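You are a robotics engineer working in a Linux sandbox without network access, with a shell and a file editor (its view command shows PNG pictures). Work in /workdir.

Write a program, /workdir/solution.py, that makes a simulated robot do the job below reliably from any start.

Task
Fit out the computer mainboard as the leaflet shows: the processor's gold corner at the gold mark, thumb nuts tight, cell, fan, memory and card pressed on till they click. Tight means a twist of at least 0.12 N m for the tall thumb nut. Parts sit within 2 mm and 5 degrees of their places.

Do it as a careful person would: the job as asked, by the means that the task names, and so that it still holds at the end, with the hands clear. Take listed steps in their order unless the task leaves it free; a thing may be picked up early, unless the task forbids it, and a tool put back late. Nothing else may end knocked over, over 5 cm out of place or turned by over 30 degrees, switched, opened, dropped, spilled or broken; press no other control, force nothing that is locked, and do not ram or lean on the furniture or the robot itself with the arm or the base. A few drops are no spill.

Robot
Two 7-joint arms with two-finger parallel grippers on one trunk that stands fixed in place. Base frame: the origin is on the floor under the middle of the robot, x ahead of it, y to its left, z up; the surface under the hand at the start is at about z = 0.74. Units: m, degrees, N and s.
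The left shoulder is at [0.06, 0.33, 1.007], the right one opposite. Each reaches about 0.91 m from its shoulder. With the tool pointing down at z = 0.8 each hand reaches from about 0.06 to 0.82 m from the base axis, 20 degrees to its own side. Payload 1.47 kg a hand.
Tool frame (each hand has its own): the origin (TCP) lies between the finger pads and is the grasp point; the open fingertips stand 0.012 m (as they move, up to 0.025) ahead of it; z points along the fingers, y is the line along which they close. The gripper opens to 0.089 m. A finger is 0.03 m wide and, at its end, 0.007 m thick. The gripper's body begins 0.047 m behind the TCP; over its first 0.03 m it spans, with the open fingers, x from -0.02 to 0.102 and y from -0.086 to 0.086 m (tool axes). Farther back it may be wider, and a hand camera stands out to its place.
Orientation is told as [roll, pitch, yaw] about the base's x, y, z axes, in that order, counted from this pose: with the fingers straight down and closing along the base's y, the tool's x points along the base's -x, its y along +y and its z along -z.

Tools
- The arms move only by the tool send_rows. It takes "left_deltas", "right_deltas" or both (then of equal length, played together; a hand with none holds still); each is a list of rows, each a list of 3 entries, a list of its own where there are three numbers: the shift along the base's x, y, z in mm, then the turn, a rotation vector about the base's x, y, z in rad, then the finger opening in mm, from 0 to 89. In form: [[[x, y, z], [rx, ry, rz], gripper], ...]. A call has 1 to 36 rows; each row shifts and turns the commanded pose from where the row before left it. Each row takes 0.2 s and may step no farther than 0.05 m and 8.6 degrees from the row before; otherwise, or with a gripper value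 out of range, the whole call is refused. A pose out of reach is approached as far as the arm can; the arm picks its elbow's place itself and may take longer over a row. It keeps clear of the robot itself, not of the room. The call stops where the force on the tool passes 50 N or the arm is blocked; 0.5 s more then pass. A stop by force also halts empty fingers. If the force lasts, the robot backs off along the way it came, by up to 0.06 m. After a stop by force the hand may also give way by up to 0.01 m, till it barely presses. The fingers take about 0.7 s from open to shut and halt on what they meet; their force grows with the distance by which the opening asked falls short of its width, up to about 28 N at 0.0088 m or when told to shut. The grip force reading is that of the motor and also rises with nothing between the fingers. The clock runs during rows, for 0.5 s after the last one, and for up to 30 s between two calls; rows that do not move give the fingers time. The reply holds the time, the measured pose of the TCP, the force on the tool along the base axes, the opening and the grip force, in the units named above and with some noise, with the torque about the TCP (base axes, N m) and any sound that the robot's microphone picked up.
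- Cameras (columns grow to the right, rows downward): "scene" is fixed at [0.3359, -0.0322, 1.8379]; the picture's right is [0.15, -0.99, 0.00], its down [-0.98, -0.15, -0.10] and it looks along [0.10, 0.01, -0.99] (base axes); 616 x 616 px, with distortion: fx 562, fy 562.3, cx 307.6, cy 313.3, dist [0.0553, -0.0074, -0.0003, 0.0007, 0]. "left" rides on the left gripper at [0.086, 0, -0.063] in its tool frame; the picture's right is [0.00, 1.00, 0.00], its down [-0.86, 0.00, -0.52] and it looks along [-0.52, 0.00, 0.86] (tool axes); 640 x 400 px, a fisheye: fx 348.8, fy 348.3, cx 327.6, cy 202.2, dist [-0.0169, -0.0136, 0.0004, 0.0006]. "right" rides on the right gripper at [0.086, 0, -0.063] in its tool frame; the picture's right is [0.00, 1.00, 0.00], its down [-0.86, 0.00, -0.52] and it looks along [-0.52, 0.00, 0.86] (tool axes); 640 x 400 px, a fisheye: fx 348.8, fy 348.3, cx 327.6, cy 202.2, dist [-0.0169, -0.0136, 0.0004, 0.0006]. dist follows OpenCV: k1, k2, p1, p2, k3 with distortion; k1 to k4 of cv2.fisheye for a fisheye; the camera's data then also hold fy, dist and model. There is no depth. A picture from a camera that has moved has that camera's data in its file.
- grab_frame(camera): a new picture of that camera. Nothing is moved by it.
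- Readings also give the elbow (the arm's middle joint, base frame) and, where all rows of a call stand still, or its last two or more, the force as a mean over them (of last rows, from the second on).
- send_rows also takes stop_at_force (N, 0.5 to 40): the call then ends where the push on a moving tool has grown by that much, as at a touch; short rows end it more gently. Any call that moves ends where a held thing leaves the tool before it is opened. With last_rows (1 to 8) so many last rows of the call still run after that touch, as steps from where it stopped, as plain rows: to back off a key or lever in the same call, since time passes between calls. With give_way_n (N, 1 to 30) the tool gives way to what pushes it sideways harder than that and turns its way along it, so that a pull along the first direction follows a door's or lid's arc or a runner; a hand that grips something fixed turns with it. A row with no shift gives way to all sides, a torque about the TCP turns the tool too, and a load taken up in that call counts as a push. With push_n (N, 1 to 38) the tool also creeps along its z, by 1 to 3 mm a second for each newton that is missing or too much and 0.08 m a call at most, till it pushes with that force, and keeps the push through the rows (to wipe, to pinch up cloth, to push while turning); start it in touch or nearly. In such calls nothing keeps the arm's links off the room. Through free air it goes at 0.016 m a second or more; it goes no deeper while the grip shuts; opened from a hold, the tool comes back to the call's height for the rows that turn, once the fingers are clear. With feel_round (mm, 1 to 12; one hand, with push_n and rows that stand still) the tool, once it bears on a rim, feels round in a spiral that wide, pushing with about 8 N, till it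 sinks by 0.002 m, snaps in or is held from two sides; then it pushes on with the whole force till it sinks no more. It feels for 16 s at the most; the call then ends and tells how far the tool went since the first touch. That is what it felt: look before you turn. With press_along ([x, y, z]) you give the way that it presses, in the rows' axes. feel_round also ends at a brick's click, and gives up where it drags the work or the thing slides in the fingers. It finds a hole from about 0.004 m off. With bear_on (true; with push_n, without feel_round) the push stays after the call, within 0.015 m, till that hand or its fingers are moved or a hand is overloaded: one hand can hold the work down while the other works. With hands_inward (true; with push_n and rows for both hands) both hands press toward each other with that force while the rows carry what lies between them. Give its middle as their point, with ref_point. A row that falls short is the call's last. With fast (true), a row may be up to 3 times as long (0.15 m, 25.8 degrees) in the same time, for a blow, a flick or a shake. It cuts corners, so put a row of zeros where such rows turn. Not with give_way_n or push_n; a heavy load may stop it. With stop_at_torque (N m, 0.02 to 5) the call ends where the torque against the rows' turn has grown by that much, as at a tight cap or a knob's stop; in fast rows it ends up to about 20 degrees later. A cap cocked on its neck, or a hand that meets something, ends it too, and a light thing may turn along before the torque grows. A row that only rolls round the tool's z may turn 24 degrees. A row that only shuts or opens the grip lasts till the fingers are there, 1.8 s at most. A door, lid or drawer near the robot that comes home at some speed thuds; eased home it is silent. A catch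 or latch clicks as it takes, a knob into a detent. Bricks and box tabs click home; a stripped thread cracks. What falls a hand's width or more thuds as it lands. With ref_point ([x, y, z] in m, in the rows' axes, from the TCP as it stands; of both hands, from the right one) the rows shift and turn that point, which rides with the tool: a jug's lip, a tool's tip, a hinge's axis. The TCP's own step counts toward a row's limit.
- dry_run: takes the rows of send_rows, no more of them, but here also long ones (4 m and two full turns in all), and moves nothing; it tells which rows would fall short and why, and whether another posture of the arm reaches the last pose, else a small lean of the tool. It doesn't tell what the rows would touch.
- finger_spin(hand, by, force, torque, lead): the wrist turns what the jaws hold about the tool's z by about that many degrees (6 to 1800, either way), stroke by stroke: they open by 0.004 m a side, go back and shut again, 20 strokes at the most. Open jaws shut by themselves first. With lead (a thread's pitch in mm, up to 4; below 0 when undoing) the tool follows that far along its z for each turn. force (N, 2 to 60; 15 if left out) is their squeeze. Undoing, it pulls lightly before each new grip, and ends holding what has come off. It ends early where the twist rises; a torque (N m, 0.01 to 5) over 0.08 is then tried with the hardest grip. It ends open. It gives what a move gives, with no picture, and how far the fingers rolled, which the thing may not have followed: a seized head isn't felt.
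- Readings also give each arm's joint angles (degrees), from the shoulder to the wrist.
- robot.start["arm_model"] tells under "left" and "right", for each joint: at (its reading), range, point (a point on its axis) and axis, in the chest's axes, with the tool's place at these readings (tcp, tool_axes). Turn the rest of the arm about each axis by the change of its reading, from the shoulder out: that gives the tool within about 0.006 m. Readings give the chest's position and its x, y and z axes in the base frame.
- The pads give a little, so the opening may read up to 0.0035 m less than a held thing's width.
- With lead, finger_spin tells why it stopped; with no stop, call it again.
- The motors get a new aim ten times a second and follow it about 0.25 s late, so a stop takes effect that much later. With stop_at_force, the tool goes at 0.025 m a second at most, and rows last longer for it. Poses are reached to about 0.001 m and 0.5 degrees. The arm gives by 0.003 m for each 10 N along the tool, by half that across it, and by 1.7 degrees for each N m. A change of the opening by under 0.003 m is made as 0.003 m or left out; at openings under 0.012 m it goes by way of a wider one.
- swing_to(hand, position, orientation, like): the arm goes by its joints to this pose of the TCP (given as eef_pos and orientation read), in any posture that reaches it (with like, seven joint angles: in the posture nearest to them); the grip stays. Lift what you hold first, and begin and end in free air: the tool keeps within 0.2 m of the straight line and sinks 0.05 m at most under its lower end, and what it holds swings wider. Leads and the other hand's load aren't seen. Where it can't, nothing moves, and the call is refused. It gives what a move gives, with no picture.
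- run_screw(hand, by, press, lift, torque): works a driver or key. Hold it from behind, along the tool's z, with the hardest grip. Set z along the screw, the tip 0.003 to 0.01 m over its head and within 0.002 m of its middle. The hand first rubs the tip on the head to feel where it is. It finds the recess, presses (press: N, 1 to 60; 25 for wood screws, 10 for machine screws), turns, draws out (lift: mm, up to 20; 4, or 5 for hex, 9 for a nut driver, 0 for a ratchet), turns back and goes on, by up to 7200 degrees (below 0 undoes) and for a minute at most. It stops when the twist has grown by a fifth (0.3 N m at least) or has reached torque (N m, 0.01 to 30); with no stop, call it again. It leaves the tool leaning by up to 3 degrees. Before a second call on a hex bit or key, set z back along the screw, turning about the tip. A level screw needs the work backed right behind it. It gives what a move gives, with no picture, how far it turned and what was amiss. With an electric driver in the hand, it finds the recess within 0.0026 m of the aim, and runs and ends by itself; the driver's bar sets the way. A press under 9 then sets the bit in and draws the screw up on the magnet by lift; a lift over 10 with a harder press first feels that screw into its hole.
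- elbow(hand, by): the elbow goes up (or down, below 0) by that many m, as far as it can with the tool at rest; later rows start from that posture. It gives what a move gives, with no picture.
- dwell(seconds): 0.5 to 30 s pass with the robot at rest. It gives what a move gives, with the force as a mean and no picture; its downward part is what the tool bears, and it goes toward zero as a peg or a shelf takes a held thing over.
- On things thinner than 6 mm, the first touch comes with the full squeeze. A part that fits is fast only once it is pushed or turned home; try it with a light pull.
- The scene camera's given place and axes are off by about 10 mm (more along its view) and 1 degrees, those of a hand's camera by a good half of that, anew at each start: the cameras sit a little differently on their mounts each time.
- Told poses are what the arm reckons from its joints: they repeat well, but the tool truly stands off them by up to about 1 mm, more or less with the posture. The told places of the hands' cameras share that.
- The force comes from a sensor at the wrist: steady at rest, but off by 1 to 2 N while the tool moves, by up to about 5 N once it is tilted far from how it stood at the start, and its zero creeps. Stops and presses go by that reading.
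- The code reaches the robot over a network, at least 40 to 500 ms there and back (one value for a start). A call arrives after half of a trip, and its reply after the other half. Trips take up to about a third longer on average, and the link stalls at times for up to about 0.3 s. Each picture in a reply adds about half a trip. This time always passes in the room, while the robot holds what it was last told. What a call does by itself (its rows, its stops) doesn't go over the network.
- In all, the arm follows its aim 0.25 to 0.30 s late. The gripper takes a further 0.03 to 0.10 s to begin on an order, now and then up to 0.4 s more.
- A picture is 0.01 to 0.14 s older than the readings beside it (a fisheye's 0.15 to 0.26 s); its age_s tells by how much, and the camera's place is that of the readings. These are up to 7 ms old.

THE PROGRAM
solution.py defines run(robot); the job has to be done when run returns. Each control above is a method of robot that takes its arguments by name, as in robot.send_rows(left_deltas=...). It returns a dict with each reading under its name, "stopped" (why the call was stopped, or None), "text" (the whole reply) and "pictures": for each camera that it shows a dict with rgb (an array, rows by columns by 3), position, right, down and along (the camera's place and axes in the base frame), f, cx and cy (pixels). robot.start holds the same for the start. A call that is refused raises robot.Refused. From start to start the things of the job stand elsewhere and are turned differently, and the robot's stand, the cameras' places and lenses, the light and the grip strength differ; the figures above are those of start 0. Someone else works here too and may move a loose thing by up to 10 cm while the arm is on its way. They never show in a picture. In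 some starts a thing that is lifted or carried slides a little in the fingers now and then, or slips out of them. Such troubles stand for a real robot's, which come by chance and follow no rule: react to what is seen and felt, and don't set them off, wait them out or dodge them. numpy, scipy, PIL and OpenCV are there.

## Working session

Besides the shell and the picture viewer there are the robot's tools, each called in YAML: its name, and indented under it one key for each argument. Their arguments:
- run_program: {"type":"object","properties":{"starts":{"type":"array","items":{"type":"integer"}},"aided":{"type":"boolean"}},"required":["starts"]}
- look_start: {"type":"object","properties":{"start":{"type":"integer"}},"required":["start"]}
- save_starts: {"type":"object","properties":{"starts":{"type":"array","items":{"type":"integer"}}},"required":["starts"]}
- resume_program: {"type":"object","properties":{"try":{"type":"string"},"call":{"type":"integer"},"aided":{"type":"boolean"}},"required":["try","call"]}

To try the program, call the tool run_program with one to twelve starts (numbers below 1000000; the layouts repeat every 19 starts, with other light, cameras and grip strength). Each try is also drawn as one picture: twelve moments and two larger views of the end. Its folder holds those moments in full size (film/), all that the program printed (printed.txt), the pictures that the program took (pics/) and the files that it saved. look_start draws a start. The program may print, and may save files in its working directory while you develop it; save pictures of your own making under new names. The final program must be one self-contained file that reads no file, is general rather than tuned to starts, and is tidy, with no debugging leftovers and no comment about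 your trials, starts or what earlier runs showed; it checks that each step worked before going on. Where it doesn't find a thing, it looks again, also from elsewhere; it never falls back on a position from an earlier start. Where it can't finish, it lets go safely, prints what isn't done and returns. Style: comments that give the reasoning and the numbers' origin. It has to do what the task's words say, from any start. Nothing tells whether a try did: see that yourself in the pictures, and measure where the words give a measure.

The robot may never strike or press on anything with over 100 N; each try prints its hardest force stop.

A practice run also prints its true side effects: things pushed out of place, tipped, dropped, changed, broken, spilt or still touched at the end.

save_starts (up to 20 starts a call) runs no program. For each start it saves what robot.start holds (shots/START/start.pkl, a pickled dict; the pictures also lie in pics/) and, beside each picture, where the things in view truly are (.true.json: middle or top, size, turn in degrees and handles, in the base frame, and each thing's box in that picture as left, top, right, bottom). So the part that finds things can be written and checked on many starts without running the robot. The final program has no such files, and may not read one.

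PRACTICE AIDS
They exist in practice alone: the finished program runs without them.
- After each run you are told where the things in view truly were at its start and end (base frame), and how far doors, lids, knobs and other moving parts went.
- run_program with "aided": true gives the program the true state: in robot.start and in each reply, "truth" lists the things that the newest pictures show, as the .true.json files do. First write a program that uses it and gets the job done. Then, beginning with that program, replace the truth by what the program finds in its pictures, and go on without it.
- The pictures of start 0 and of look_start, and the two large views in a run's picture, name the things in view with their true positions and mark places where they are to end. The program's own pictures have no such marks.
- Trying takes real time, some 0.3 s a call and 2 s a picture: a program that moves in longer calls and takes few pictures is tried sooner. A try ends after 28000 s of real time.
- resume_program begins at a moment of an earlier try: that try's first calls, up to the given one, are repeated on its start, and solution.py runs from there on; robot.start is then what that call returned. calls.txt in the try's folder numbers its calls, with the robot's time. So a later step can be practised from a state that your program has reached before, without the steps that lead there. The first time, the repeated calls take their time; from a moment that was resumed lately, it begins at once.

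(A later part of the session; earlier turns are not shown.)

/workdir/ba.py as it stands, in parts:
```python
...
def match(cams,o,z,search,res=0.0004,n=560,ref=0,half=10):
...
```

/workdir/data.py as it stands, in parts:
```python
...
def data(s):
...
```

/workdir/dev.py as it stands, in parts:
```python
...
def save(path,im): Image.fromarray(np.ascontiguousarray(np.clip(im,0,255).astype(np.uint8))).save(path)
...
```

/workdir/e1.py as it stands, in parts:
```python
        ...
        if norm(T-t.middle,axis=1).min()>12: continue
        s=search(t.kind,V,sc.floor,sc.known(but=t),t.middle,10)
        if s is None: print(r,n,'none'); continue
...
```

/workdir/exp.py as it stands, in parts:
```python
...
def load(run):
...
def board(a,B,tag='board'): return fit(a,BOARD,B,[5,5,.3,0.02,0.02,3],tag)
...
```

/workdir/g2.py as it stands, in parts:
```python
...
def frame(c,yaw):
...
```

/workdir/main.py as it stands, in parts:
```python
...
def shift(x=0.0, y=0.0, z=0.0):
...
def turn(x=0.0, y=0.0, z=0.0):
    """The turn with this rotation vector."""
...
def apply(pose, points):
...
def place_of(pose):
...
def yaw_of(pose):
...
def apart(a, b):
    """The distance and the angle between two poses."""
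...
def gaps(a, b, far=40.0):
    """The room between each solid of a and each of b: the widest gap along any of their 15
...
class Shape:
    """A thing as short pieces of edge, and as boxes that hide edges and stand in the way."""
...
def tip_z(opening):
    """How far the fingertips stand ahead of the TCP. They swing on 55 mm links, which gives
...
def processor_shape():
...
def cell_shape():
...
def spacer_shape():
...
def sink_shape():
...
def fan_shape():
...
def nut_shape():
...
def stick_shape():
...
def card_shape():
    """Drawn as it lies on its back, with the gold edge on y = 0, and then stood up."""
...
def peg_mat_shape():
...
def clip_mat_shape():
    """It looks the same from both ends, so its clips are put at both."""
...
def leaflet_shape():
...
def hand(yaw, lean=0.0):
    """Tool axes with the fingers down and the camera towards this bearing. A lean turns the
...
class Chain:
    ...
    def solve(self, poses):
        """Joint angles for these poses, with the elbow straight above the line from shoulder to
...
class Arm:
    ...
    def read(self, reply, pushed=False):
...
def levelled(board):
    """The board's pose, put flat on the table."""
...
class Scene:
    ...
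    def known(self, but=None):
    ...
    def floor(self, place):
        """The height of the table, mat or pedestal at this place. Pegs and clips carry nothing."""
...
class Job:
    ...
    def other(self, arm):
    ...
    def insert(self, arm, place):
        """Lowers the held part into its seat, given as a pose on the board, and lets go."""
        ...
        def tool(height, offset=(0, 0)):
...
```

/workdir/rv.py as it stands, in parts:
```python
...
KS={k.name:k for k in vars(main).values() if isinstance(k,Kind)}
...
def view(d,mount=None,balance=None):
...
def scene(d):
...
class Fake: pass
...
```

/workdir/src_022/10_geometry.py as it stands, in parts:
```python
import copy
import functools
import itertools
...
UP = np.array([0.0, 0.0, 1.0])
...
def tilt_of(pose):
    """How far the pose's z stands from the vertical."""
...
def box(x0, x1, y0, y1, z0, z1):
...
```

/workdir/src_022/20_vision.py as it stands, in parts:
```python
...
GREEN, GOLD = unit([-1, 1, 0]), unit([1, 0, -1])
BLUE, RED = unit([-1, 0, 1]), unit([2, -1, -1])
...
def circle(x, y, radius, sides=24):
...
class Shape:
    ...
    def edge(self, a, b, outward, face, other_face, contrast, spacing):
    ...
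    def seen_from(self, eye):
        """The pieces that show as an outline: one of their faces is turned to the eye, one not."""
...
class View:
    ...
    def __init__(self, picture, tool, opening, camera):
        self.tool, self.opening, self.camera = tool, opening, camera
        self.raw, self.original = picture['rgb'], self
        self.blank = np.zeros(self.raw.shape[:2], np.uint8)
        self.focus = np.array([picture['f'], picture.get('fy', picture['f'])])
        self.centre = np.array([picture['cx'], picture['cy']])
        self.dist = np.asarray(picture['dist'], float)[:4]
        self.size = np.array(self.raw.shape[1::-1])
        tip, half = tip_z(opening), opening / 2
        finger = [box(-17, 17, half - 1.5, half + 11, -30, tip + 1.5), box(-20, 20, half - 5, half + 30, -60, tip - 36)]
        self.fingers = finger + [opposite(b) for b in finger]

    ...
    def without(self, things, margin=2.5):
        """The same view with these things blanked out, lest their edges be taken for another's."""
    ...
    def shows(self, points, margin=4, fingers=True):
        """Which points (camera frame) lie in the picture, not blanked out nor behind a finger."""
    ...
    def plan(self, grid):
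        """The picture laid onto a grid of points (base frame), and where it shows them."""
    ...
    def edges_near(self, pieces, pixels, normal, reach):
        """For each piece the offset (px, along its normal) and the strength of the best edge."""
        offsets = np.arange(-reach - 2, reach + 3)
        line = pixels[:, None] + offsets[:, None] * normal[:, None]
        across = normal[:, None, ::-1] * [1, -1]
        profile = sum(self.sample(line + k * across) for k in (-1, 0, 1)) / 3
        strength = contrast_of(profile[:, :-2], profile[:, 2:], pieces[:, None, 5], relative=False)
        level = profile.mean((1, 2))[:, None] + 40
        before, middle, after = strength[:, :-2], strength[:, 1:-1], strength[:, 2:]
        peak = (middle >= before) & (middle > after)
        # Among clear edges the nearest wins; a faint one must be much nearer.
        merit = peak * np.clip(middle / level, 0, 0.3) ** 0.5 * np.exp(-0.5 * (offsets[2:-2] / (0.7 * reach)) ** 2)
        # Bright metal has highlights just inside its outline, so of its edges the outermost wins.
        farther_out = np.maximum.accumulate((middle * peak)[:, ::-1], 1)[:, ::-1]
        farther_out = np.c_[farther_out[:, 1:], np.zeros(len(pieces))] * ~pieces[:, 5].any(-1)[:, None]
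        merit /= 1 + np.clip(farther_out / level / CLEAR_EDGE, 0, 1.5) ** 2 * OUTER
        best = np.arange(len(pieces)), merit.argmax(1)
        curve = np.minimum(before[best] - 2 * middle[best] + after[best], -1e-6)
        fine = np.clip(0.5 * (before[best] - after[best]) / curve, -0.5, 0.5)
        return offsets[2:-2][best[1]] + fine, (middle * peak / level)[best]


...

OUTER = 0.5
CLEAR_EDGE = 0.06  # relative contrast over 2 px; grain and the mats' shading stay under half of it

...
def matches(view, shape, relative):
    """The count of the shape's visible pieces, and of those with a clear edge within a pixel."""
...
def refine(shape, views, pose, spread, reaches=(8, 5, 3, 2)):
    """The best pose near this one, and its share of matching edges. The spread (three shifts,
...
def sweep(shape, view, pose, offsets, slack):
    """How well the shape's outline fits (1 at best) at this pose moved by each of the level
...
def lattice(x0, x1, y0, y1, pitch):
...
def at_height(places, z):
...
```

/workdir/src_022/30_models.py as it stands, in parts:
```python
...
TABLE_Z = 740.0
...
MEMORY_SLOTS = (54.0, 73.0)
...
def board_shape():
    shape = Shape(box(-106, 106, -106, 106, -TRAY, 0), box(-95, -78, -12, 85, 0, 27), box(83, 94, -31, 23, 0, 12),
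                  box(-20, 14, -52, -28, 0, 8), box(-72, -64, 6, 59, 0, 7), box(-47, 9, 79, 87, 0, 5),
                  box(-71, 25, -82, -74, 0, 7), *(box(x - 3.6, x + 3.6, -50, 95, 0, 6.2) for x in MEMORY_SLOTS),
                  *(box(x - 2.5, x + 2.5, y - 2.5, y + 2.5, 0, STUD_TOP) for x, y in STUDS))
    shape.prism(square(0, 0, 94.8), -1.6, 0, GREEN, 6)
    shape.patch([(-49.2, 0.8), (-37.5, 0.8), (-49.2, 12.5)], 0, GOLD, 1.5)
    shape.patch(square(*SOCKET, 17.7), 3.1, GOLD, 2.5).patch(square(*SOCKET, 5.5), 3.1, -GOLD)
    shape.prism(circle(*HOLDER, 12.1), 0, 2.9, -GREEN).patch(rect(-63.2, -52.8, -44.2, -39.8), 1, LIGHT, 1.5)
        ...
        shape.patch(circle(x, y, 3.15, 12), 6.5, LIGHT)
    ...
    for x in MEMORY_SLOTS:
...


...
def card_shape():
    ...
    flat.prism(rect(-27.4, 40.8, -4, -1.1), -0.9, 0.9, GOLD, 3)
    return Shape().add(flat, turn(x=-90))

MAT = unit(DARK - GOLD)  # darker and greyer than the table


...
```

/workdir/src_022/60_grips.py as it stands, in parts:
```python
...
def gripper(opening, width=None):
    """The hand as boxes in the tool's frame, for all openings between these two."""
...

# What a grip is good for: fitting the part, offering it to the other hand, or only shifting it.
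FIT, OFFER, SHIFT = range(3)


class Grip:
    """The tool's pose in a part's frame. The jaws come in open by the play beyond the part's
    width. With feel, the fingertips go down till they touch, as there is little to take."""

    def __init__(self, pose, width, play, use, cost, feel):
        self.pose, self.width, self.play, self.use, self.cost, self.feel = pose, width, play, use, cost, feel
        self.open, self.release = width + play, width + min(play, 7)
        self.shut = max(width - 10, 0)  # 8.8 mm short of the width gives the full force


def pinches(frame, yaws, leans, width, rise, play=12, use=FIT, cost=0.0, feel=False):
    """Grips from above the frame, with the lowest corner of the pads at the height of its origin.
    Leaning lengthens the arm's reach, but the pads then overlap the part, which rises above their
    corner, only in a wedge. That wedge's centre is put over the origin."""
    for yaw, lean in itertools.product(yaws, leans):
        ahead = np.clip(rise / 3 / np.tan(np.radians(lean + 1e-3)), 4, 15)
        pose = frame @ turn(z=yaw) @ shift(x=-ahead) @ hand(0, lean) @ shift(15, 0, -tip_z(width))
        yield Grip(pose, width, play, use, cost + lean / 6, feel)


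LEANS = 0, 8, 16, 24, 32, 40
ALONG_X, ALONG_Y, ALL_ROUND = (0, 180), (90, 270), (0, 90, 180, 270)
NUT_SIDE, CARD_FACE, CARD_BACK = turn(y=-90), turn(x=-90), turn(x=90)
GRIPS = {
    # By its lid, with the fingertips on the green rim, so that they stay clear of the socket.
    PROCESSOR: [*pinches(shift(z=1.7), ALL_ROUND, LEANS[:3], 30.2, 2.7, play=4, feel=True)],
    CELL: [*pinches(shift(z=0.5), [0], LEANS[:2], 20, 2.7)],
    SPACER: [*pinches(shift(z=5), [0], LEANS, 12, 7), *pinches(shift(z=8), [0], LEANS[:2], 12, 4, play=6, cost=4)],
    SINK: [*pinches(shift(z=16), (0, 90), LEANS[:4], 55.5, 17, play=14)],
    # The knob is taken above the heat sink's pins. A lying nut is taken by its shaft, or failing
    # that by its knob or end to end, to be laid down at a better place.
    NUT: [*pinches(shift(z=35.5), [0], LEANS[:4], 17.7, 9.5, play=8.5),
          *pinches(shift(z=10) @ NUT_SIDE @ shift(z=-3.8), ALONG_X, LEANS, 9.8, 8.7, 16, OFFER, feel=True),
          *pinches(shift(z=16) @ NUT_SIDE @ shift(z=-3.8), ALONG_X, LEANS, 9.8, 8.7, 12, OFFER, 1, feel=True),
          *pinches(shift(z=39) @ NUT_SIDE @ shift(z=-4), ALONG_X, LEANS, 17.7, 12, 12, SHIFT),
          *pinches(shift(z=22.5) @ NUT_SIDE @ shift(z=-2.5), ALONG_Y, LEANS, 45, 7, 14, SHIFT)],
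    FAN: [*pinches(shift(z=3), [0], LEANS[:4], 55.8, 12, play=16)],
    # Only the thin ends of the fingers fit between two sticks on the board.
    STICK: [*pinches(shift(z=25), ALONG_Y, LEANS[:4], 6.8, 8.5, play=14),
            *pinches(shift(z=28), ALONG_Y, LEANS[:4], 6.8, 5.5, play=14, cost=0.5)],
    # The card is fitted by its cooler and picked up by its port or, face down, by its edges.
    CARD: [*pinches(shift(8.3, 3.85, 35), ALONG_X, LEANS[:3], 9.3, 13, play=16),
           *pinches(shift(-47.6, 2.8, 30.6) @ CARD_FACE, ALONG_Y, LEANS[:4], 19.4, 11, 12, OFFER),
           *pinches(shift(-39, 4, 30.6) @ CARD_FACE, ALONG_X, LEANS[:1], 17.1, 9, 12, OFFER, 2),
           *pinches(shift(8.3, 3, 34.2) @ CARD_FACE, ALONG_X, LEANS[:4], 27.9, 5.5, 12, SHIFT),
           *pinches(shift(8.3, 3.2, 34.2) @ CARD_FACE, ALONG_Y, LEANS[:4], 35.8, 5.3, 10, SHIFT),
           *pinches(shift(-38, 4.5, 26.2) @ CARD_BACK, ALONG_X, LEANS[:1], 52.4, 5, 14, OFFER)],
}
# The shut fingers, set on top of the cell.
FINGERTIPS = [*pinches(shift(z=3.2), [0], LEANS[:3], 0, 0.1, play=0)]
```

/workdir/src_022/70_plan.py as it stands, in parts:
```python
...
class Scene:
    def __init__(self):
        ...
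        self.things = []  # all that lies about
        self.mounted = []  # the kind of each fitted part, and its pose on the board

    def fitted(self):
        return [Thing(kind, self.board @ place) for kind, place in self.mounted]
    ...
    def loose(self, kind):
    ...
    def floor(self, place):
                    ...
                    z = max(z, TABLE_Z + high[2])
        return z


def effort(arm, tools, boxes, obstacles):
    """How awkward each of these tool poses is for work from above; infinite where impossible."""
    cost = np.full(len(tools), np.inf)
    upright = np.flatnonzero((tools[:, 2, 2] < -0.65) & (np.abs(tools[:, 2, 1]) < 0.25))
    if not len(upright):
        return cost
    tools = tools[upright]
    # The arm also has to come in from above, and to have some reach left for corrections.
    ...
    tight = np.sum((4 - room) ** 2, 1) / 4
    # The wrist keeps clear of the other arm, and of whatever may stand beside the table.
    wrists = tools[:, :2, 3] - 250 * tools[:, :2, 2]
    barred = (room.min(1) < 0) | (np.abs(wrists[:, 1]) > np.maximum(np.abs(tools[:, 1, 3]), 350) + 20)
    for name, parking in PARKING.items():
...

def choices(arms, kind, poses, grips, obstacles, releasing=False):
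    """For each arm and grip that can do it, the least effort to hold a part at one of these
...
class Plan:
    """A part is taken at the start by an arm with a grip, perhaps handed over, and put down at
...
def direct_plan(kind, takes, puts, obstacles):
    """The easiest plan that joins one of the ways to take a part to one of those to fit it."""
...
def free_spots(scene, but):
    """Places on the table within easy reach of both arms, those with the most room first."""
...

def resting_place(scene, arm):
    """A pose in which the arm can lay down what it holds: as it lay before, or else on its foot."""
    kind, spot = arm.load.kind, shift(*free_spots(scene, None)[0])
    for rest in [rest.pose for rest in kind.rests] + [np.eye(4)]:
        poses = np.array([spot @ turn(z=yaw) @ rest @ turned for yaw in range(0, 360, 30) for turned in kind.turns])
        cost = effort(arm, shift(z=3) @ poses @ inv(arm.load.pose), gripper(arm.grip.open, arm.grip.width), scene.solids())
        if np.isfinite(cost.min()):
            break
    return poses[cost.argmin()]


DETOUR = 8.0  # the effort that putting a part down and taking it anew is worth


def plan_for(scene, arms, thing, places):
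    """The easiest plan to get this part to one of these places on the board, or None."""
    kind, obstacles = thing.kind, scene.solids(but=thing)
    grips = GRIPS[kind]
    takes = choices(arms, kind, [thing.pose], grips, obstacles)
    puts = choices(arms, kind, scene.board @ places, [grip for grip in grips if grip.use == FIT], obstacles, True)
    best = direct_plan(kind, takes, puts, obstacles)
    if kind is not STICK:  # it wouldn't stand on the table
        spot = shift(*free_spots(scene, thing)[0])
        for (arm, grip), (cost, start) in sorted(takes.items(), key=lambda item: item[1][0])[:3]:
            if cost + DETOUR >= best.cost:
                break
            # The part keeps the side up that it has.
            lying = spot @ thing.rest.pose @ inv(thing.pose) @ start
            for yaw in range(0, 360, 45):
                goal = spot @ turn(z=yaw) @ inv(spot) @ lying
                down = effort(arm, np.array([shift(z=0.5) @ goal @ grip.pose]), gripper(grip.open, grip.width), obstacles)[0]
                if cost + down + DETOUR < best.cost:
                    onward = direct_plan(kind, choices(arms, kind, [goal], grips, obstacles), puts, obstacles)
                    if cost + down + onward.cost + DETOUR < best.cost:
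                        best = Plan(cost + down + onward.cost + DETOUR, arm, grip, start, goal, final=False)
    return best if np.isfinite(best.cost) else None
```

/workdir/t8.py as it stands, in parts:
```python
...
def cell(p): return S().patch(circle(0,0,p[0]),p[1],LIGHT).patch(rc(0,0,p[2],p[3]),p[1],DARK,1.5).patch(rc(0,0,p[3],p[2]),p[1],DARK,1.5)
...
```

```bash
cd /workdir; cat > src/50_search.py <<'E'


# ---------------------------------------------------------------------------
# Finding things
# ---------------------------------------------------------------------------


class Rest:
    """A way for a thing to lie. The pose counts from the support under the thing's middle, and
    it may be turned by any of the yaws. It tilts by about the wobble, as on a peg or a mat's edge.
    What has fallen on the board is propped up at any height, and may tilt much more."""

    def __init__(self, pose=np.eye(4), yaws=(0, 360), wobble=0.3, on_board=False):
        self.pose, self.yaws, self.wobble, self.on_board = pose, yaws, wobble, on_board

    def fallen(self, on_board):
        return Rest(self.pose, self.yaws, 15 if on_board else max(self.wobble, 6), on_board)


ROUND = (0, 1)


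class Kind:
    """What one sort of thing looks like. It is sought where its hue (weights and least value)
    or, without one, any edge shows densely within the window (mm). The slack (mm) sets how
    finely. A turn by the symmetry about its z leaves it as it was; round things get 15 degrees.
    A small, plain outline fits clutter rather well, so a greater share of it has to match.
    The toppled rests are only looked for after a mishap."""

    def __init__(self, name, shape, rests, symmetry, slack, window, hue=None, density=0.1, share=0.35, toppled=()):
        self.name, self.shape, self.rests, self.slack, self.share = name, shape, rests, slack, share
        self.symmetry, self.window, self.hue, self.density = symmetry, window, hue, density
        self.on_table, self.on_board = ([rest.fallen(on_board) for rest in (*rests, *toppled)] for on_board in (False, True))
        self.turns = np.array([turn(z=angle) for angle in range(0, 360, symmetry)])
        corners = np.concatenate(shape.boxes)
        self.middle = (corners.min(0) + corners.max(0)) / 2
        edges = apply(rests[0].pose, shape.pieces[:, 0])
        self.radius, self.height = max(norm(edges[:, :2], axis=1)), np.median(edges[:, 2])

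    def aligned(self, pose, like):
        """Of the poses that look the same as this one, the nearest to the other."""
        between = pose[:3, :3].T @ like[:3, :3]
        angle = np.degrees(np.arctan2(between[1, 0] - between[0, 1], between[0, 0] + between[1, 1]))
        return pose @ turn(z=angle if self.symmetry <= 15 else self.symmetry * round(angle / self.symmetry))


class Thing:
    def __init__(self, kind, pose, rest=None, counts=(0, 0)):
        self.kind, self.pose, self.rest = kind, pose, rest or kind.rests[0]
        visible, matching = counts
        self.share, self.evidence = matching / max(visible, 1), matching - BY_CHANCE * visible

    @property
    def middle(self):
        return apply(self.pose, self.kind.middle)

    @property
    def foot(self):
        """The point of its support that lies under its middle."""
        # A round thing's pose may be turned anyhow about its axis, so this goes from its middle.
        return self.middle - UP * apply(self.rest.pose, self.kind.middle)[2]

    @property
    def solids(self):
        return solids(self.pose, self.kind.shape.boxes)

    def overlaps(self, others):
        return bool(others) and gaps(self.solids, np.concatenate([other.solids for other in others]), 0).min() < -2.5


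BY_CHANCE = 0.33  # the share of a wrong outline that may meet edges all the same
NUT_LYING = shift(z=7.5) @ turn(y=83.6) @ shift(z=-22.5)  # on its tip and the rim of its knob
SPACER_LYING = shift(z=6) @ turn(y=90) @ shift(z=-6)
STICK_FLAT = [shift(z=3.4) @ turn(y=side) @ shift(z=-16.75) for side in (90, -90)]
CARD_FACE_UP = shift(0, 31, 1.5) @ turn(x=90)
CARD_FACE_DOWN = shift(0, -31, 10.7) @ turn(y=4.8) @ turn(x=-90)  # on its bracket and its cooler

MAINBOARD = Kind('mainboard', BOARD, [Rest(shift(z=TRAY))], 360, 5, 60, (GREEN, 0.1))
LEAFLET = Kind('leaflet', leaflet_shape(), [Rest(LEAFLET_LEAN, (-15, 15))], 360, 5, 30)
PEG_MAT = Kind('peg mat', peg_mat_shape(), [Rest()], 360, 8, 60, (-GOLD, -0.08), 0.4)
CLIP_MAT = Kind('clip mat', clip_mat_shape(), [Rest(yaws=(0, 180))], 180, 8, 60, (-GOLD, -0.08), 0.4)
MATS = PEG_MAT, CLIP_MAT
PROCESSOR = Kind('processor', processor_shape(), [Rest()], 360, 2.5, 45, (GREEN, 0.12))
CELL = Kind('cell', cell_shape(), [Rest(yaws=ROUND)], 15, 1.5, 24, density=0.2, share=0.55)
SPACER = Kind('spacer', spacer_shape(), [Rest(yaws=ROUND)], 15, 1.3, 12, density=0.3, share=0.66, toppled=[Rest(SPACER_LYING)])
SINK = Kind('heat sink', sink_shape(), [Rest(yaws=(0, 180))], 180, 3, 50, density=0.45)
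NUT = Kind('thumb nut', nut_shape(), [Rest(NUT_LYING, wobble=6), Rest(yaws=ROUND, wobble=2)], 15, 2.3, 18, density=0.3, share=0.42)
FAN = Kind('fan', fan_shape(), [Rest(yaws=(0, 90))], 90, 3, 25, (BLUE, 0.25))
STICK = Kind('memory stick', stick_shape(), [Rest(wobble=3)], 360, 3, 25, (RED, 0.5), share=0.42, toppled=[*map(Rest, STICK_FLAT)])
CARD = Kind('card', card_shape(), [Rest(CARD_FACE_UP, wobble=5), Rest(CARD_FACE_DOWN, wobble=5)], 360, 3.5, 35, (BLUE, 0.25))

SIDEWAYS = 240  # farther to the side of a camera, things are too small and too much hidden
CLOSE_BY = 12  # the radius within which a thing is sought finely, where it has been seen before


def promising(kind, view, centre, radius, z, pitch):
    """The places round the centre where this picture may show the middle of such a thing."""
    eye = view.pose[:2, 3]
    if norm(centre - eye) > radius + SIDEWAYS:
        return np.zeros((0, 2))
    low = np.maximum(centre - radius, eye - SIDEWAYS) - kind.window
    high = np.minimum(centre + radius, eye + SIDEWAYS) + kind.window
    grid = lattice(low[0], high[0], low[1], high[1], pitch)
    points = at_height(grid, z + kind.height)
    colours, shown = view.plan(points)
    level, density = colours.mean(-1) + 20, kind.density
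    if view.earlier:
        cue, density = norm(colours - view.earlier.plan(points)[0], axis=-1) > 0.25 * level, 0.3
    elif kind.hue is None:
        cue = norm(cv2.morphologyEx(colours, cv2.MORPH_GRADIENT, np.ones((3, 3))), axis=-1) > 0.2 * level
    else:
        cue = colours @ kind.hue[0] > kind.hue[1] * level
    cue &= cv2.erode(np.uint8(shown), np.ones((3, 3))) > 0
    window = int(kind.window / pitch) | 1
    dense = (cv2.blur(np.float32(cue), (window, window)) > density) | (radius <= CLOSE_BY)
    return grid[dense & shown & (norm(grid - centre, axis=-1) <= radius) & (norm(grid - eye, axis=-1) <= SIDEWAYS)]


def guesses(kind, rests, view, centre, radius, floor):
    """Rough poses of such a thing round the centre, each with its score."""
    slack = kind.slack / 2 if radius <= CLOSE_BY else kind.slack
    places = promising(kind, view, centre[:2], radius, floor(centre), 1.5 * slack)
    tiles = np.floor(places / np.clip(1.8 * kind.radius, 15, 100))
    for tile in np.unique(tiles, axis=0):
        here = places[(tiles == tile).all(1)]
        middle = here.mean(0)
        support = shift(*middle, floor(middle))
        for rest in rests:
            for yaw in np.arange(*rest.yaws, np.degrees(1.7 * slack / kind.radius)):
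                pose = support @ turn(z=yaw) @ rest.pose
                scores = sweep(kind.shape, view, pose, here - middle, slack)
                yield scores.max(), Thing(kind, shift(*(here[scores.argmax()] - middle)) @ pose, rest)


def fitted_to(views, guess, floor):
    """The thing whose edges fit these pictures best, near the guess, or None."""
    kind, rest, foot, pose = guess.kind, guess.rest, guess.foot, guess.pose
    eyes = sorted((v for v in views if v.shows(apply(inv(v.pose), foot), fingers=False)),
                  key=lambda view: norm(place_of(view.pose) - foot))[:3]
    if not eyes:
        return None
    if not rest.on_board:
        # The guess slides along the line of sight onto the support that is really under it.
        sight = foot - place_of(eyes[0].pose)
        pose = shift(*sight * (floor(foot) - foot[2]) / sight[2]) @ pose
    lift = 0.6 + 0.4 * rest.wobble
    pose, _ = refine(kind.shape, eyes, pose, [8, 8, lift, rest.wobble, rest.wobble, 10], (int(4 + 2 * kind.slack), 5, 3, 2))
    visible, matching = np.sum([matches(view, kind.shape, inv(view.pose) @ pose) for view in eyes], 0)
    # A few edges match anywhere, so at least two thirds of one whole outline are asked for.
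    visible = max(visible, 0.67 * len(kind.shape.seen_from(apply(inv(pose), place_of(eyes[0].pose)))))
    return Thing(kind, pose, rest, (visible, matching)) if matching > BY_CHANCE * visible else None


def best_of(things):
    return max(filter(None, things), key=lambda thing: thing.evidence, default=None)


def search(kind, rests, views, floor, known, centre, radius, last_seen=None):
    """The best match of this kind round the centre, clear of the known things, or None."""
    taken = [thing for thing in known if thing.kind not in MATS or kind in MATS]
    views = [view.without(taken) for view in views]
    rough = [scored for view in views for scored in guesses(kind, rests, view, centre, radius, floor)]
    tried = [last_seen] if last_seen else []
    for _, guess in sorted(rough, key=lambda scored: -scored[0])[:200]:
        if len(tried) < 10 and not any(alike(guess, other) for other in tried) and not guess.overlaps(taken):
            tried.append(guess)

    def best_fit(candidates):
        fits = (fitted_to(views, guess, floor) for guess in candidates)
        return best_of(fit for fit in fits if fit and not fit.overlaps(taken))

    # A fit can catch on a highlight or a shadow, so it is begun again from all round.
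    found = best_fit(tried)
    for size in 0.8, 2.2, 2.2, 0.8:
        if found and (size < 1 or found.share < 0.75):
            nudged = [Thing(kind, shift(*nudge) @ found.pose, found.rest) for nudge in circle(0, 0, size * kind.slack, 6)]
            found = best_of([found, best_fit(nudged)])
    return found if found and found.share > kind.share else None


def alike(a, b):
    return a.rest is b.rest and norm(a.middle - b.middle) < 3 * a.kind.slack and apart(a.pose, b.pose)[1] < 20
E
python3 - <<'E'
p='/workdir/src/20_vision.py'; s=open(p).read()
s=s.replace("""        self.raw, self.original = picture['rgb'], self
""","""        self.raw, self.original = picture['rgb'], self
        self.earlier = None  # a picture from the same place, if only what has changed since is of interest
""")
s=s.replace("""        merit /= 1 + np.clip(farther_out / level / CLEAR_EDGE, 0, 1.5) ** 2 * OUTER
""","""        merit /= 1 + np.clip(farther_out / level / CLEAR_EDGE, 0, 1.5) ** 2 / 2
""").replace("OUTER = 0.5\n","")
open(p,'w').write(s)
p='/workdir/e1.py'; s=open(p).read()
s=s.replace("search(t.kind,V,sc.floor,sc.known(but=t),t.middle,10)","search(t.kind,t.kind.rests,V,sc.floor,sc.known(but=t),t.foot,CLOSE_BY,t)")
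open(p,'w').write(s)
E
cd /workdir; (for k in 'thumb nut' cell fan card; do echo $k; python3 e1.py "$k"; done > /tmp/a.txt 2>&1 & sleep 2;  for k in spacer processor 'heat sink' memory\ stick; do echo $k; python3 e1.py "$k"; done > /tmp/b.txt 2>&1; wait); cat /tmp/a.txt /tmp/b.txt
```

```text
thumb nut
21_4 373 [0.5 2.1 1.6] 0.51
22_2 408 [1.6 0.8 2.5] 0.59
22_2 529 [ 1.3 -0.7  2.1] 0.73
22_3 633 [ 0.7  2.8 -3.6] 0.87
22_8 358 [ 1.4 -1.   3. ] 0.88
22_12 588 [1.2 1.1 2.1] 0.64
62 median [0.96 0.72] >2.5: 6 min share [0.51 0.59 0.6  0.6  0.6  0.61] 54s
cell
9 median [0.66 1.  ] >2.5: 0 min share [0.98 1.   1.   1.   1.   1.  ] 2s
fan
8 median [0.88 0.96] >2.5: 0 min share [0.93 0.93 0.94 0.96 0.96 0.97] 3s
card
7 median [0.84 0.78] >2.5: 0 min share [0.71 0.73 0.77 0.78 0.79 0.81] 11s
spacer
36 median [0.54 0.92] >2.5: 0 min share [0.88 0.88 0.89 0.89 0.89 0.89] 8s
processor
9 median [0.65 0.84] >2.5: 0 min share [0.82 0.82 0.82 0.83 0.84 0.84] 7s
heat sink
10 median [0.9 0.8] >2.5: 0 min share [0.75 0.76 0.79 0.79 0.79 0.8 ] 10s
memory stick
16 median [0.93 0.68] >2.5: 0 min share [0.5  0.52 0.56 0.65 0.66 0.67] 15s
```

```bash
cd /workdir; python3 - <<'E'
p='src/50_search.py'; s=open(p).read()
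s=s.replace('''        """The point of its support that lies under its middle."""
        # A round thing's pose may be turned anyhow about its axis, so this goes from its middle.
        return self.middle - UP * apply(self.rest.pose, self.kind.middle)[2]
''','''        """The point of its support from which its rest counts."""
        return place_of(self.pose @ inv(self.rest.pose))
''')
open(p,'w').write(s)

p='src/30_models.py'; s=open(p).read()
s=s.replace('''                  box(-71, 25, -82, -74, 0, 7), *(box(x - 3.6, x + 3.6, -50, 95, 0, 6.2) for x in MEMORY_SLOTS),
''','''                  box(-71, 25, -82, -74, 0, 7), box(33, 47, -79, -57, 0, 6.5),
                  *(box(x - 3.6, x + 3.6, -50, 95, 0, 6.2) for x in MEMORY_SLOTS),
''')
s=s.replace("    return Shape().add(flat, turn(x=-90))\n\nMAT","    return Shape().add(flat, turn(x=-90))\n\n\nMAT")
open(p,'w').write(s)

p='src/60_grips.py'; s=open(p).read()
a=s.index('# What a grip is good for'); b=s.index('LEANS = ')
s=s[:a]+'''# What a grip is good for: fitting the part, offering it to the other hand, or only shifting it.
# A makeshift holds less of the part, and is for getting it out of a tight place.
FIT, OFFER, SHIFT, MAKESHIFT = range(4)


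class Grip:
    """The tool's pose in a part's frame. The jaws come in open by the play beyond the part's
    width. With feel, the fingertips go down till they touch, as there is little to take."""

    def __init__(self, pose, width, play, use, cost, feel):
        self.pose, self.width, self.play, self.use, self.cost, self.feel = pose, width, play, use, cost, feel
        self.open, self.release = width + play, width + min(play, 7)
        self.shut = max(width - 10, 0)  # 8.8 mm short of the width gives the full force


def pinches(frame, yaws, leans, width, rise, play=12, use=FIT, cost=0.0, feel=False):
    """Grips from above the frame, with the lowest corner of the pads at the height of its origin.
    Leaning lengthens the arm's reach, but the pads then overlap the part, which rises above their
    corner, only in a wedge. That wedge's centre is put over the origin."""
    for yaw, lean in itertools.product(yaws, leans):
        ahead = np.clip(rise / 3 / np.tan(np.radians(lean + 1e-3)), 4, 15)
        before, after = frame @ turn(z=yaw), shift(x=-ahead) @ hand(0, lean) @ shift(15, 0, -tip_z(width))
        yield Grip(before @ after, width, play, use, cost + lean / 6, feel)
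        for aside in (0,) if lean else (0, -9, 9):
            pose = before @ shift(aside, 0, min(0.3 * rise, 2.5)) @ after
            yield Grip(pose, width, min(play, 6), MAKESHIFT, cost + lean / 6 + abs(aside) / 9, feel)


'''+s[b:]
a=s.index('LEANS = ')
s=s[:a]+'''LEANS = 0, 8, 16, 24, 32, 40
ALONG_X, ALONG_Y, ALL_ROUND = (0, 180), (90, 270), (0, 90, 180, 270)
ON_SIDE, OTHER_SIDE, CARD_FACE, CARD_BACK = turn(y=-90), turn(y=90), turn(x=-90), turn(x=90)
GRIPS = {
    # By its lid, with the fingertips on the green rim, so that they stay clear of the socket.
    PROCESSOR: [*pinches(shift(z=1.7), ALL_ROUND, LEANS[:3], 30.2, 2.7, play=4, feel=True)],
    CELL: [*pinches(shift(z=0.5), [0], LEANS[:2], 20, 2.7)],
    # A toppled spacer is offered at the very edge of the pads, which leaves its other end free.
    SPACER: [*pinches(shift(z=5), [0], LEANS, 12, 7), *pinches(shift(z=8), [0], LEANS[:2], 12, 4, play=6, cost=4),
             *(grip for grip in pinches(shift(z=-10.5) @ ON_SIDE @ shift(z=-4), ALONG_X, LEANS[:1], 12, 10, 10, OFFER) if grip.use == OFFER),
             *pinches(shift(z=6) @ ON_SIDE @ shift(z=-4), ALL_ROUND, LEANS, 12, 10, 10, SHIFT)],
    SINK: [*pinches(shift(z=16), (0, 90), LEANS[:4], 55.5, 17, play=14)],
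    # The knob is taken above the heat sink's pins. A lying nut is taken by its shaft, or failing
    # that by its knob or end to end, to be laid down at a better place.
    NUT: [*pinches(shift(z=35.5), [0], LEANS[:4], 17.7, 9.5, play=8.5),
          *pinches(shift(z=10) @ ON_SIDE @ shift(z=-3.8), ALONG_X, LEANS, 9.8, 8.7, 16, OFFER, feel=True),
          *pinches(shift(z=16) @ ON_SIDE @ shift(z=-3.8), ALONG_X, LEANS, 9.8, 8.7, 12, OFFER, 1, feel=True),
          *pinches(shift(z=39) @ ON_SIDE @ shift(z=-4), ALONG_X, LEANS, 17.7, 12, 12, SHIFT),
          *pinches(shift(z=22.5) @ ON_SIDE @ shift(z=-2.5), ALONG_Y, LEANS, 45, 7, 14, SHIFT)],
    FAN: [*pinches(shift(z=3), [0], LEANS[:4], 55.8, 12, play=16)],
    # Only the thin ends of the fingers fit between two sticks on the board. A stick that lies
    # flat is taken by its edges, near an end so as to leave its middle to the other hand.
    STICK: [*pinches(shift(z=25), ALONG_Y, LEANS[:5], 6.8, 8.5, play=14),
            *pinches(shift(z=28), ALONG_Y, LEANS[:5], 6.8, 5.5, play=14, cost=0.5),
            *(grip for side in (ON_SIDE, OTHER_SIDE) for y, use in ((-42, OFFER), (42, OFFER), (0, SHIFT))
              for grip in pinches(shift(0, y, 16.75) @ side @ shift(z=-2.4), ALONG_Y, LEANS[:3], 33.5, 5.8, 12, use, feel=True))],
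    # The card is fitted by its cooler and picked up by its port or, face down, by its edges.
    CARD: [*pinches(shift(8.3, 3.85, 35), ALONG_X, LEANS[:3], 9.3, 13, play=16),
           *pinches(shift(-47.6, 2.8, 30.6) @ CARD_FACE, ALONG_Y, LEANS[:4], 19.4, 11, 12, OFFER),
           *pinches(shift(-39, 4, 30.6) @ CARD_FACE, ALONG_X, LEANS[:1], 17.1, 9, 12, OFFER, 2),
           *pinches(shift(8.3, 3, 34.2) @ CARD_FACE, ALONG_X, LEANS[:4], 27.9, 5.5, 12, SHIFT),
           *pinches(shift(8.3, 3.2, 34.2) @ CARD_FACE, ALONG_Y, LEANS[:4], 35.8, 5.3, 10, SHIFT),
           *pinches(shift(-38, 4.5, 26.2) @ CARD_BACK, ALONG_X, LEANS[:1], 52.4, 5, 14, OFFER)],
}
# The shut fingers, set on top of the cell.
FINGERTIPS = [grip for grip in pinches(shift(z=3.2), [0], LEANS[:3], 0, 0.1, play=0) if grip.use == FIT]
'''
open(p,'w').write(s)

p='src/70_plan.py'; s=open(p).read()
s=s.replace('''        self.mounted = []  # the kind of each fitted part, and its pose on the board
''','''        self.mounted = []  # the kind of each fitted part, and its pose on the board
        self.snags = collections.Counter()  # how often each grip has failed
''')
s=s.replace('''        return z


def effort''','''        return z

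    def settle(self, thing):
        """A fit can put a part a little too low; this lifts it out of the table or the board."""
        supports = self.solids()[:2]
        thing.pose = shift(z=np.clip(-gaps(thing.solids, supports).min() - 0.3, 0, 4)) @ thing.pose
        return thing


def effort''')
a=s.index('def resting_place')
s=s[:a]+'''def resting_place(scene, arm):
    """A pose in which the arm can lay down what it holds: as such a part lies, or else on its foot."""
    kind, spot = arm.load.kind, shift(*free_spots(scene, None)[0])
    for rest in [rest.pose for rest in kind.on_table] + [np.eye(4)]:
        poses = np.array([spot @ turn(z=yaw) @ rest @ turned for yaw in range(0, 360, 30) for turned in kind.turns])
        cost = effort(arm, shift(z=4) @ poses @ inv(arm.load.pose), gripper(arm.grip.open, arm.grip.width), scene.solids())
        if np.isfinite(cost.min()):
            return poses[cost.argmin()]
    # It is held so askew that none of these can be had.
    upright = spot @ hand(0) @ arm.load.pose
    lowest = min(apply(upright, list(itertools.product(*corners.T)))[:, 2].min() for corners in kind.shape.boxes)
    return shift(z=TABLE_Z - lowest) @ upright


DETOUR = 8.0  # the effort that putting a part down and taking it anew is worth


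def plan_for(scene, arms, thing, places, only_aside=False):
    """The easiest plan to get this part to one of these places on the board, or None."""
    kind, obstacles = thing.kind, scene.solids(but=thing)
    grips = [grip for grip in GRIPS[kind] if grip.use != MAKESHIFT]
    puts = choices(arms, kind, scene.board @ places, [grip for grip in grips if grip.use == FIT], obstacles, True)
    spot = shift(*free_spots(scene, thing)[0])
    for at_hand in grips, [grip for grip in GRIPS[kind] if grip.use == MAKESHIFT]:
        takes = {(arm, grip): (cost + 3 * scene.snags[grip], start)
                 for (arm, grip), (cost, start) in choices(arms, kind, [thing.pose], at_hand, obstacles).items()}
        best = direct_plan(kind, {} if only_aside else takes, puts, obstacles)
        for (arm, grip), (cost, start) in sorted(takes.items(), key=lambda item: item[1][0])[:3]:
            if cost + DETOUR >= best.cost:
                break
            # The part keeps the side up that it has.
            lying = thing.rest.pose @ inv(thing.pose) @ start
            for yaw in range(0, 360, 45):
                goal = spot @ turn(z=yaw) @ lying
                down = effort(arm, np.array([shift(z=0.5) @ goal @ grip.pose]), gripper(grip.open, grip.width), obstacles)[0]
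                if cost + down + DETOUR < best.cost:
                    onward = direct_plan(kind, choices(arms, kind, [goal], grips, obstacles), puts, obstacles)
                    # An upright stick would fall over on the table, which costs a hand-over.
                    total = cost + down + onward.cost + DETOUR * (3 if kind is STICK and tilt_of(goal) < 45 else 1)
                    if total < best.cost:
                        best = Plan(total, arm, grip, start, goal, final=False)
        if np.isfinite(best.cost):
            return best
    return None
'''
open(p,'w').write(s)
p='src/10_geometry.py'; s=open(p).read()
s=s.replace("import copy\n","import collections\nimport copy\n")
open(p,'w').write(s)
E
cat > k17.py <<'E'
# offline plans for all layouts
from rv import *
PLACES={k:[shift(*p,s.release) for p in s.places] for k,s in SEATS.items()}
def rundir(s): return '/workdir/runs/%03d_start%d'%(19 if s in (1,2,3,5,6,7,8,9) else 20,s)
def scene_of(s):
    sc=Scene(); A=[Thing(KS[n],shift(z=-0.4)@p,KS[n].rests[r]) for n,p,r in pickle.load(open('/tmp/scene%d.pkl'%s,'rb'))]
    sc.board=levelled(A[0].pose); sc.things=A[1:]
    r=Fake(); r.start=pickle.load(open(rundir(s)+'/start.pkl','rb'))
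    return sc,(Arm(r,'left'),Arm(r,'right'))
def gname(kind,g): return 'FOSM'[g.use]+'%d'%g.width+'^%.0f'%(6*(g.cost%(8/6) and g.cost))
def pname(kind,p): return 'NONE' if p is None else '%s%s%s%s %.0f'%(p.arm.name[0].upper(),gname(kind,p.grip),'>'+gname(kind,p.handover[1]) if p.handover else '','' if p.final else '>STAGE',p.cost)
if __name__=='__main__':
  for s in map(int,sys.argv[1:]):
    sc,arms=scene_of(s); o=[]; T=time.time()
    for kind,places in PLACES.items():
        places=list(places); txt=''
        while sc.loose(kind):
            P=[(plan_for(sc,arms,t,np.array(places)),t) for t in sc.loose(kind)]
            p,t=min(P,key=lambda a:a[0].cost if a[0] else 1e9)
            if p is None or p.cost>9: txt+=' '+pname(kind,p)+str(t.middle[:2].round())
            i=0 if not p or not p.final else int(np.argmin([norm(place_of(sc.board@q)-place_of(p.goal)) for q in places]))
            sc.mounted.append((kind,places.pop(i))); sc.things.remove(t)
        if txt: o.append(kind.name[-5:]+txt)
    print(s,'; '.join(o),'(%.0fs)'%(time.time()-T),flush=True)
E
mkdir -p scenes; cp /tmp/scene*.pkl scenes/
(python3 k17.py 0 2 4 6 8 10 12 14 16 18 > /tmp/a.txt 2>&1 & sleep 2; python3 k17.py 1 3 5 7 9 11 13 15 17 > /tmp/b.txt 2>&1; wait); cat /tmp/a.txt /tmp/b.txt
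```

```text
0  (19s)
2 pacer LF12^24 10[706. 182.]; b nut LO9^6>F17^0 10[721. 354.] LO9^0>F17^0 10[859. 255.] LS17^0>STAGE 13[722. 277.] (31s)
4 b nut LS17^0>STAGE 12[676. 263.] LS17^0>STAGE 15[684. 323.] (30s)
6 b nut LS17^0>STAGE 12[705. 448.] (17s)
8 b nut LS17^24>STAGE 15[702. 255.] (21s)
10 pacer LM12^6>STAGE 15[655. 253.]; b nut LO9^0>F17^0 10[821. 350.] LO9^24>F17^24 13[643. 365.] (19s)
12 b nut LS17^0>STAGE 17[683. 207.] (25s)
14 b nut LS17^0>STAGE 12[800. 406.] (16s)
16  (13s)
18 b nut LO9^14>F17^0 14[784. 361.]; card RS27^0>STAGE 11[ 813. -299.] (13s)
1 b nut LS17^0>STAGE 11[669. 282.] LS17^0>STAGE 18[756.  76.] (36s)
3 b nut LO9^14>F17^0 12[760. 193.] (15s)
5 b nut NONE[818. 370.] (13s)
7 b nut LS17^0>STAGE 14[732. 204.] (28s)
9 stick RF6^0>STAGE 30[ 685. -101.] (14s)
11 b nut LS45^24>STAGE 24[807. 274.]; card RS27^0>STAGE 9[ 690. -293.] (21s)
13 b nut LS17^0>STAGE 17[563. 298.] (27s)
15 b nut LM9^0>STAGE 21[860. 212.] (23s)
17 b nut LO9^14>F17^0 10[737. 341.] LS45^0>STAGE 22[825. 387.] (26s)
```

```bash
cd /workdir; cat > q2.py <<'E'
from k17 import *
sc,arms=scene_of(5)
t=min(sc.loose(NUT),key=lambda t:norm(t.middle[:2]-(818,370)))
sc.things=[u for u in sc.things if u is t or u.kind in MATS or u.kind is LEAFLET]
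print(t.pose, [(u.kind.name,place_of(u.pose),yaw_of(u.pose)) for u in sc.things])
ob=sc.solids(but=t)
print('gap to leaflet',gaps(t.solids,sc.loose(LEAFLET)[0].solids,100).min())
for g in GRIPS[NUT]:
    tools=t.pose@NUT.turns@g.pose; i=tools[:,2,2].argmin(); tool=tools[i:i+1]
    if tool[0,2,2]>-0.65: continue
    room=gaps(solids(tool,gripper(g.open,g.width)),ob).min(); r=arms[0].chain.solve([tool[0],shift(6,0,45)@tool[0]])
    if room>-6: print(gname(NUT,g),'room %.1f'%room,r[:,3],(tool[0,:2,3]-250*tool[0,:2,2]).round(),effort(arms[0],tool,gripper(g.open,g.width),ob))
sc,arms=scene_of(9)
print(sc.board)
for k in SEATS:
    if k is STICK: break
    for p in SEATS[k].places: sc.mounted.append((k,shift(*p,SEATS[k].home)))
    sc.things=[u for u in sc.things if u.kind is not k]
for t in sc.loose(STICK):
    print(t.middle,yaw_of(t.pose),tilt_of(t.pose))
    takes=choices(arms,STICK,[t.pose],GRIPS[STICK],sc.solids(t)); print([(a.name[0],GRIPS[STICK].index(g),round(c,1)) for (a,g),(c,_) in takes.items() if g.use==FIT])
for pl in PLACES[STICK]:
    puts=choices(arms,STICK,[sc.board@pl],GRIPS[STICK],sc.solids(),True); print([(a.name[0],GRIPS[STICK].index(g),round(c,1)) for (a,g),(c,_) in puts.items() if g.use==FIT])
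E
python3 q2.py
```

```text
[[  0.1    0.69   0.71 802.39]
 [ -0.1    0.72  -0.68 385.47]
 [ -0.99  -0.     0.15 744.17]
 [  0.     0.     0.     1.  ]] [('leaflet', array([795.82, 113.87, 740.28]), np.float64(0.4516679206713905)), ('thumb nut', array([802.39, 385.47, 744.17]), np.float64(-44.38839993079791)), ('peg mat', array([627.53, 360.48, 739.53]), np.float64(-89.9443609084261)), ('clip mat', array([ 657.68, -135.84,  740.06]), np.float64(91.58605553370003))]
gap to leaflet 23
O9^0 room -0.0 [61.61 58.86] [731. 454.] [inf]
M9^0 room 2.3 [61.78 58.94] [731. 455.] [inf]
O9^24 room 0.4 [67.69 66.22] [709. 476.] [inf]
M9^24 room 2.7 [67.87 66.33] [708. 476.] [inf]
O9^0 room 0.5 [71.53 71.08] [687. 497.] [inf]
M9^0 room 2.9 [71.74 71.22] [686. 497.] [inf]
O9^40 room 0.5 [74.01 74.27] [666. 516.] [inf]
M9^40 room 2.9 [74.23 74.43] [666. 517.] [inf]
O9^0 room -0.5 [nan nan] [781. 406.] [inf]
M9^0 room 1.9 [nan nan] [781. 406.] [inf]
M9^6 room 3.2 [nan nan] [788. 400.] [inf]
M9^6 room 0.5 [36.3  nan] [775. 413.] [inf]
O9^0 room 3.8 [nan nan] [809. 380.] [inf]
M9^0 room 6.2 [nan nan] [809. 380.] [inf]
O9^0 room 3.2 [nan nan] [833. 357.] [inf]
M9^0 room 5.5 [nan nan] [833. 357.] [inf]
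O9^24 room 2.5 [nan nan] [858. 333.] [inf]
M9^24 room 4.9 [nan nan] [858. 333.] [inf]
O9^22 room -1.2 [59.78 56.83] [735. 450.] [inf]
M9^22 room 0.1 [59.96 56.92] [735. 451.] [inf]
O9^30 room 1.1 [66.22 64.67] [713. 472.] [inf]
M9^30 room 3.6 [66.43 64.79] [713. 472.] [inf]
O9^38 room 1.3 [70.31 69.81] [691. 493.] [inf]
M9^38 room 3.8 [70.52 69.95] [691. 493.] [inf]
O9^46 room 1.3 [72.93 73.15] [671. 512.] [inf]
M9^46 room 3.8 [73.16 73.32] [670. 513.] [inf]
O9^6 room 0.3 [nan nan] [786. 402.] [inf]
M9^6 room 2.7 [nan nan] [785. 402.] [inf]
M9^12 room 4.0 [nan nan] [792. 396.] [inf]
M9^12 room 1.4 [27.91   nan] [779. 408.] [inf]
O9^14 room 4.6 [nan nan] [813. 376.] [inf]
M9^14 room 7.0 [nan nan] [813. 376.] [inf]
O9^22 room 3.9 [nan nan] [837. 352.] [inf]
M9^22 room 6.4 [nan nan] [837. 353.] [inf]
O9^30 room 2.8 [nan nan] [862. 329.] [inf]
M9^30 room 4.1 [nan nan] [862. 329.] [inf]
S17^24 room -2.5 [60.74 58.77] [727. 458.] [inf]
M17^24 room -1.2 [60.95 58.9 ] [727. 458.] [inf]
S17^0 room 3.3 [65.63 64.89] [706. 478.] [inf]
M17^0 room 5.7 [65.86 65.04] [706. 479.] [inf]
S17^40 room 4.4 [68.61 68.7 ] [686. 497.] [inf]
M17^40 room 6.9 [68.85 68.88] [686. 497.] [inf]
S17^0 room 2.3 [nan nan] [802. 386.] [inf]
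M17^0 room 4.7 [nan nan] [802. 387.] [inf]
M17^6 room -1.5 [nan nan] [808. 380.] [inf]
M17^6 room 4.7 [nan nan] [795. 393.] [inf]
S17^0 room 1.5 [nan nan] [830. 360.] [inf]
M17^0 room 2.8 [nan nan] [829. 360.] [inf]
S45^24 room -5.3 [nan nan] [816. 425.] [inf]
M45^24 room -1.6 [nan nan] [817. 426.] [inf]
M45^0 room -5.8 [nan nan] [791. 399.] [inf]
S45^40 room -5.0 [nan nan] [814. 422.] [inf]
M45^40 room -1.0 [nan nan] [815. 424.] [inf]
[[  0.1   -0.99   0.   655.91]
 [  0.99   0.1    0.   103.4 ]
 [  0.     0.     1.   756.4 ]
 [  0.     0.     0.     1.  ]]
[ 684.72 -100.62  765.81] -96.25327867824687 5.133579998696865
[('l', 6, np.float64(4.0)), ('l', 8, np.float64(5.3)), ('l', 10, np.float64(6.7)), ('l', 30, np.float64(4.8)), ('l', 32, np.float64(5.8)), ('l', 34, np.float64(7.2)), ('r', 0, np.float64(1.3)), ('r', 4, np.float64(2.7)), ('r', 6, np.float64(4.0)), ('r', 8, np.float64(5.3)), ('r', 10, np.float64(6.7)), ('r', 12, np.float64(2.5)), ('r', 16, np.float64(3.9)), ('r', 24, np.float64(1.8)), ('r', 28, np.float64(3.2)), ('r', 30, np.float64(4.5)), ('r', 32, np.float64(5.8)), ('r', 34, np.float64(7.2)), ('r', 36, np.float64(3.0)), ('r', 40, np.float64(4.4))]
[687.97 -67.49 761.97] -95.3710531682055 0.2860309668793945
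[('l', 4, np.float64(1.6)), ('l', 6, np.float64(2.7)), ('l', 8, np.float64(4.0)), ('l', 10, np.float64(5.4)), ('l', 28, np.float64(2.4)), ('l', 30, np.float64(3.2)), ('l', 32, np.float64(4.5)), ('l', 34, np.float64(5.9)), ('r', 0, np.float64(0.0)), ('r', 4, np.float64(1.4)), ('r', 6, np.float64(2.7)), ('r', 8, np.float64(4.0)), ('r', 10, np.float64(5.4)), ('r', 12, np.float64(1.1)), ('r', 24, np.float64(0.5)), ('r', 28, np.float64(1.9)), ('r', 30, np.float64(3.2)), ('r', 32, np.float64(4.5)), ('r', 34, np.float64(5.9)), ('r', 36, np.float64(1.6))]
[('l', 0, np.float64(1.4)), ('l', 4, np.float64(2.8)), ('l', 12, np.float64(0.0)), ('l', 16, np.float64(1.3)), ('l', 18, np.float64(2.7)), ('l', 20, np.float64(4.0)), ('l', 22, np.float64(5.3)), ('l', 24, np.float64(1.9)), ('l', 28, np.float64(3.3)), ('l', 36, np.float64(0.5)), ('l', 40, np.float64(1.8)), ('l', 42, np.float64(3.2)), ('l', 44, np.float64(4.5)), ('l', 46, np.float64(5.8)), ('r', 18, np.float64(3.3)), ('r', 20, np.float64(4.0)), ('r', 22, np.float64(5.3)), ('r', 44, np.float64(4.5)), ('r', 46, np.float64(5.8))]
[('l', 12, np.float64(0.0)), ('l', 16, np.float64(1.3)), ('l', 18, np.float64(2.7)), ('l', 20, np.float64(4.0)), ('l', 22, np.float64(5.3)), ('l', 36, np.float64(0.5)), ('l', 40, np.float64(1.8)), ('l', 42, np.float64(3.2)), ('l', 44, np.float64(4.5)), ('l', 46, np.float64(5.8)), ('r', 20, np.float64(4.0)), ('r', 22, np.float64(5.3)), ('r', 44, np.float64(4.7)), ('r', 46, np.float64(5.8))]
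```

```bash
cd /workdir; cat > q3.py <<'E'
from exp import *
from data import *
ims=[]
for s,(x,y) in ((5,(818,370)),(9,(690,-120))):
    V,B,st=data(s); S=[v for v in V if v.tag=='survey']
    for v in S: v.earlier=None
    v=min(S,key=lambda v:norm(v.pose[:2,3]-(x-30,y))); ims.append(v.raw)
save('v/q3.png',tile(ims,2))
E
python3 q3.py
```

```text
(no output)
```

```bash
cd /workdir; python3 - <<'E'
p='src/60_grips.py'; s=open(p).read()
s=s.replace("pinches(shift(z=25), ALONG_Y, LEANS[:5], 6.8","pinches(shift(z=25), ALONG_Y, range(0, 33, 4), 6.8").replace("pinches(shift(z=28), ALONG_Y, LEANS[:5], 6.8","pinches(shift(z=28), ALONG_Y, range(0, 33, 4), 6.8")
open(p,'w').write(s)
p='src/70_plan.py'; s=open(p).read()
s=s.replace("""    # The wrist keeps clear of the other arm, and of whatever may stand beside the table.
""","""    # The wrist keeps clear of the other arm, and of the wall on the right.
""").replace("(np.abs(wrists[:, 1]) > np.maximum(np.abs(tools[:, 1, 3]), 350) + 20)","(wrists[:, 1] < np.minimum(tools[:, 1, 3], -350) - 20)")
open(p,'w').write(s)
E
(python3 k17.py 9 11 > /tmp/a.txt 2>&1 & sleep 2; python3 k17.py 5 15 17 > /tmp/b.txt 2>&1; wait); cat /tmp/a.txt /tmp/b.txt; python3 - <<'E'
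import sys; sys.path.insert(0,'/workdir')
from dev import *
ims=[np.array(Image.open('/workdir/shots/%d/pics/000_%s.png'%(s,c)).convert('RGB')) for s,c in ((5,'scene'),(0,'scene'),(9,'left'),(3,'left'))]
save('/workdir/v/q.png',tile(ims,2))
E
```

```text
9 stick RF6^0>STAGE 30[ 685. -101.] (14s)
11 b nut LS45^24>STAGE 24[807. 274.]; card RS27^0>STAGE 9[ 690. -293.] (17s)
5  (10s)
15 b nut LM9^0>STAGE 21[860. 212.] (20s)
17 b nut LO9^0>F17^0 10[825. 387.] LO9^22>F17^0 11[737. 341.] (12s)
```

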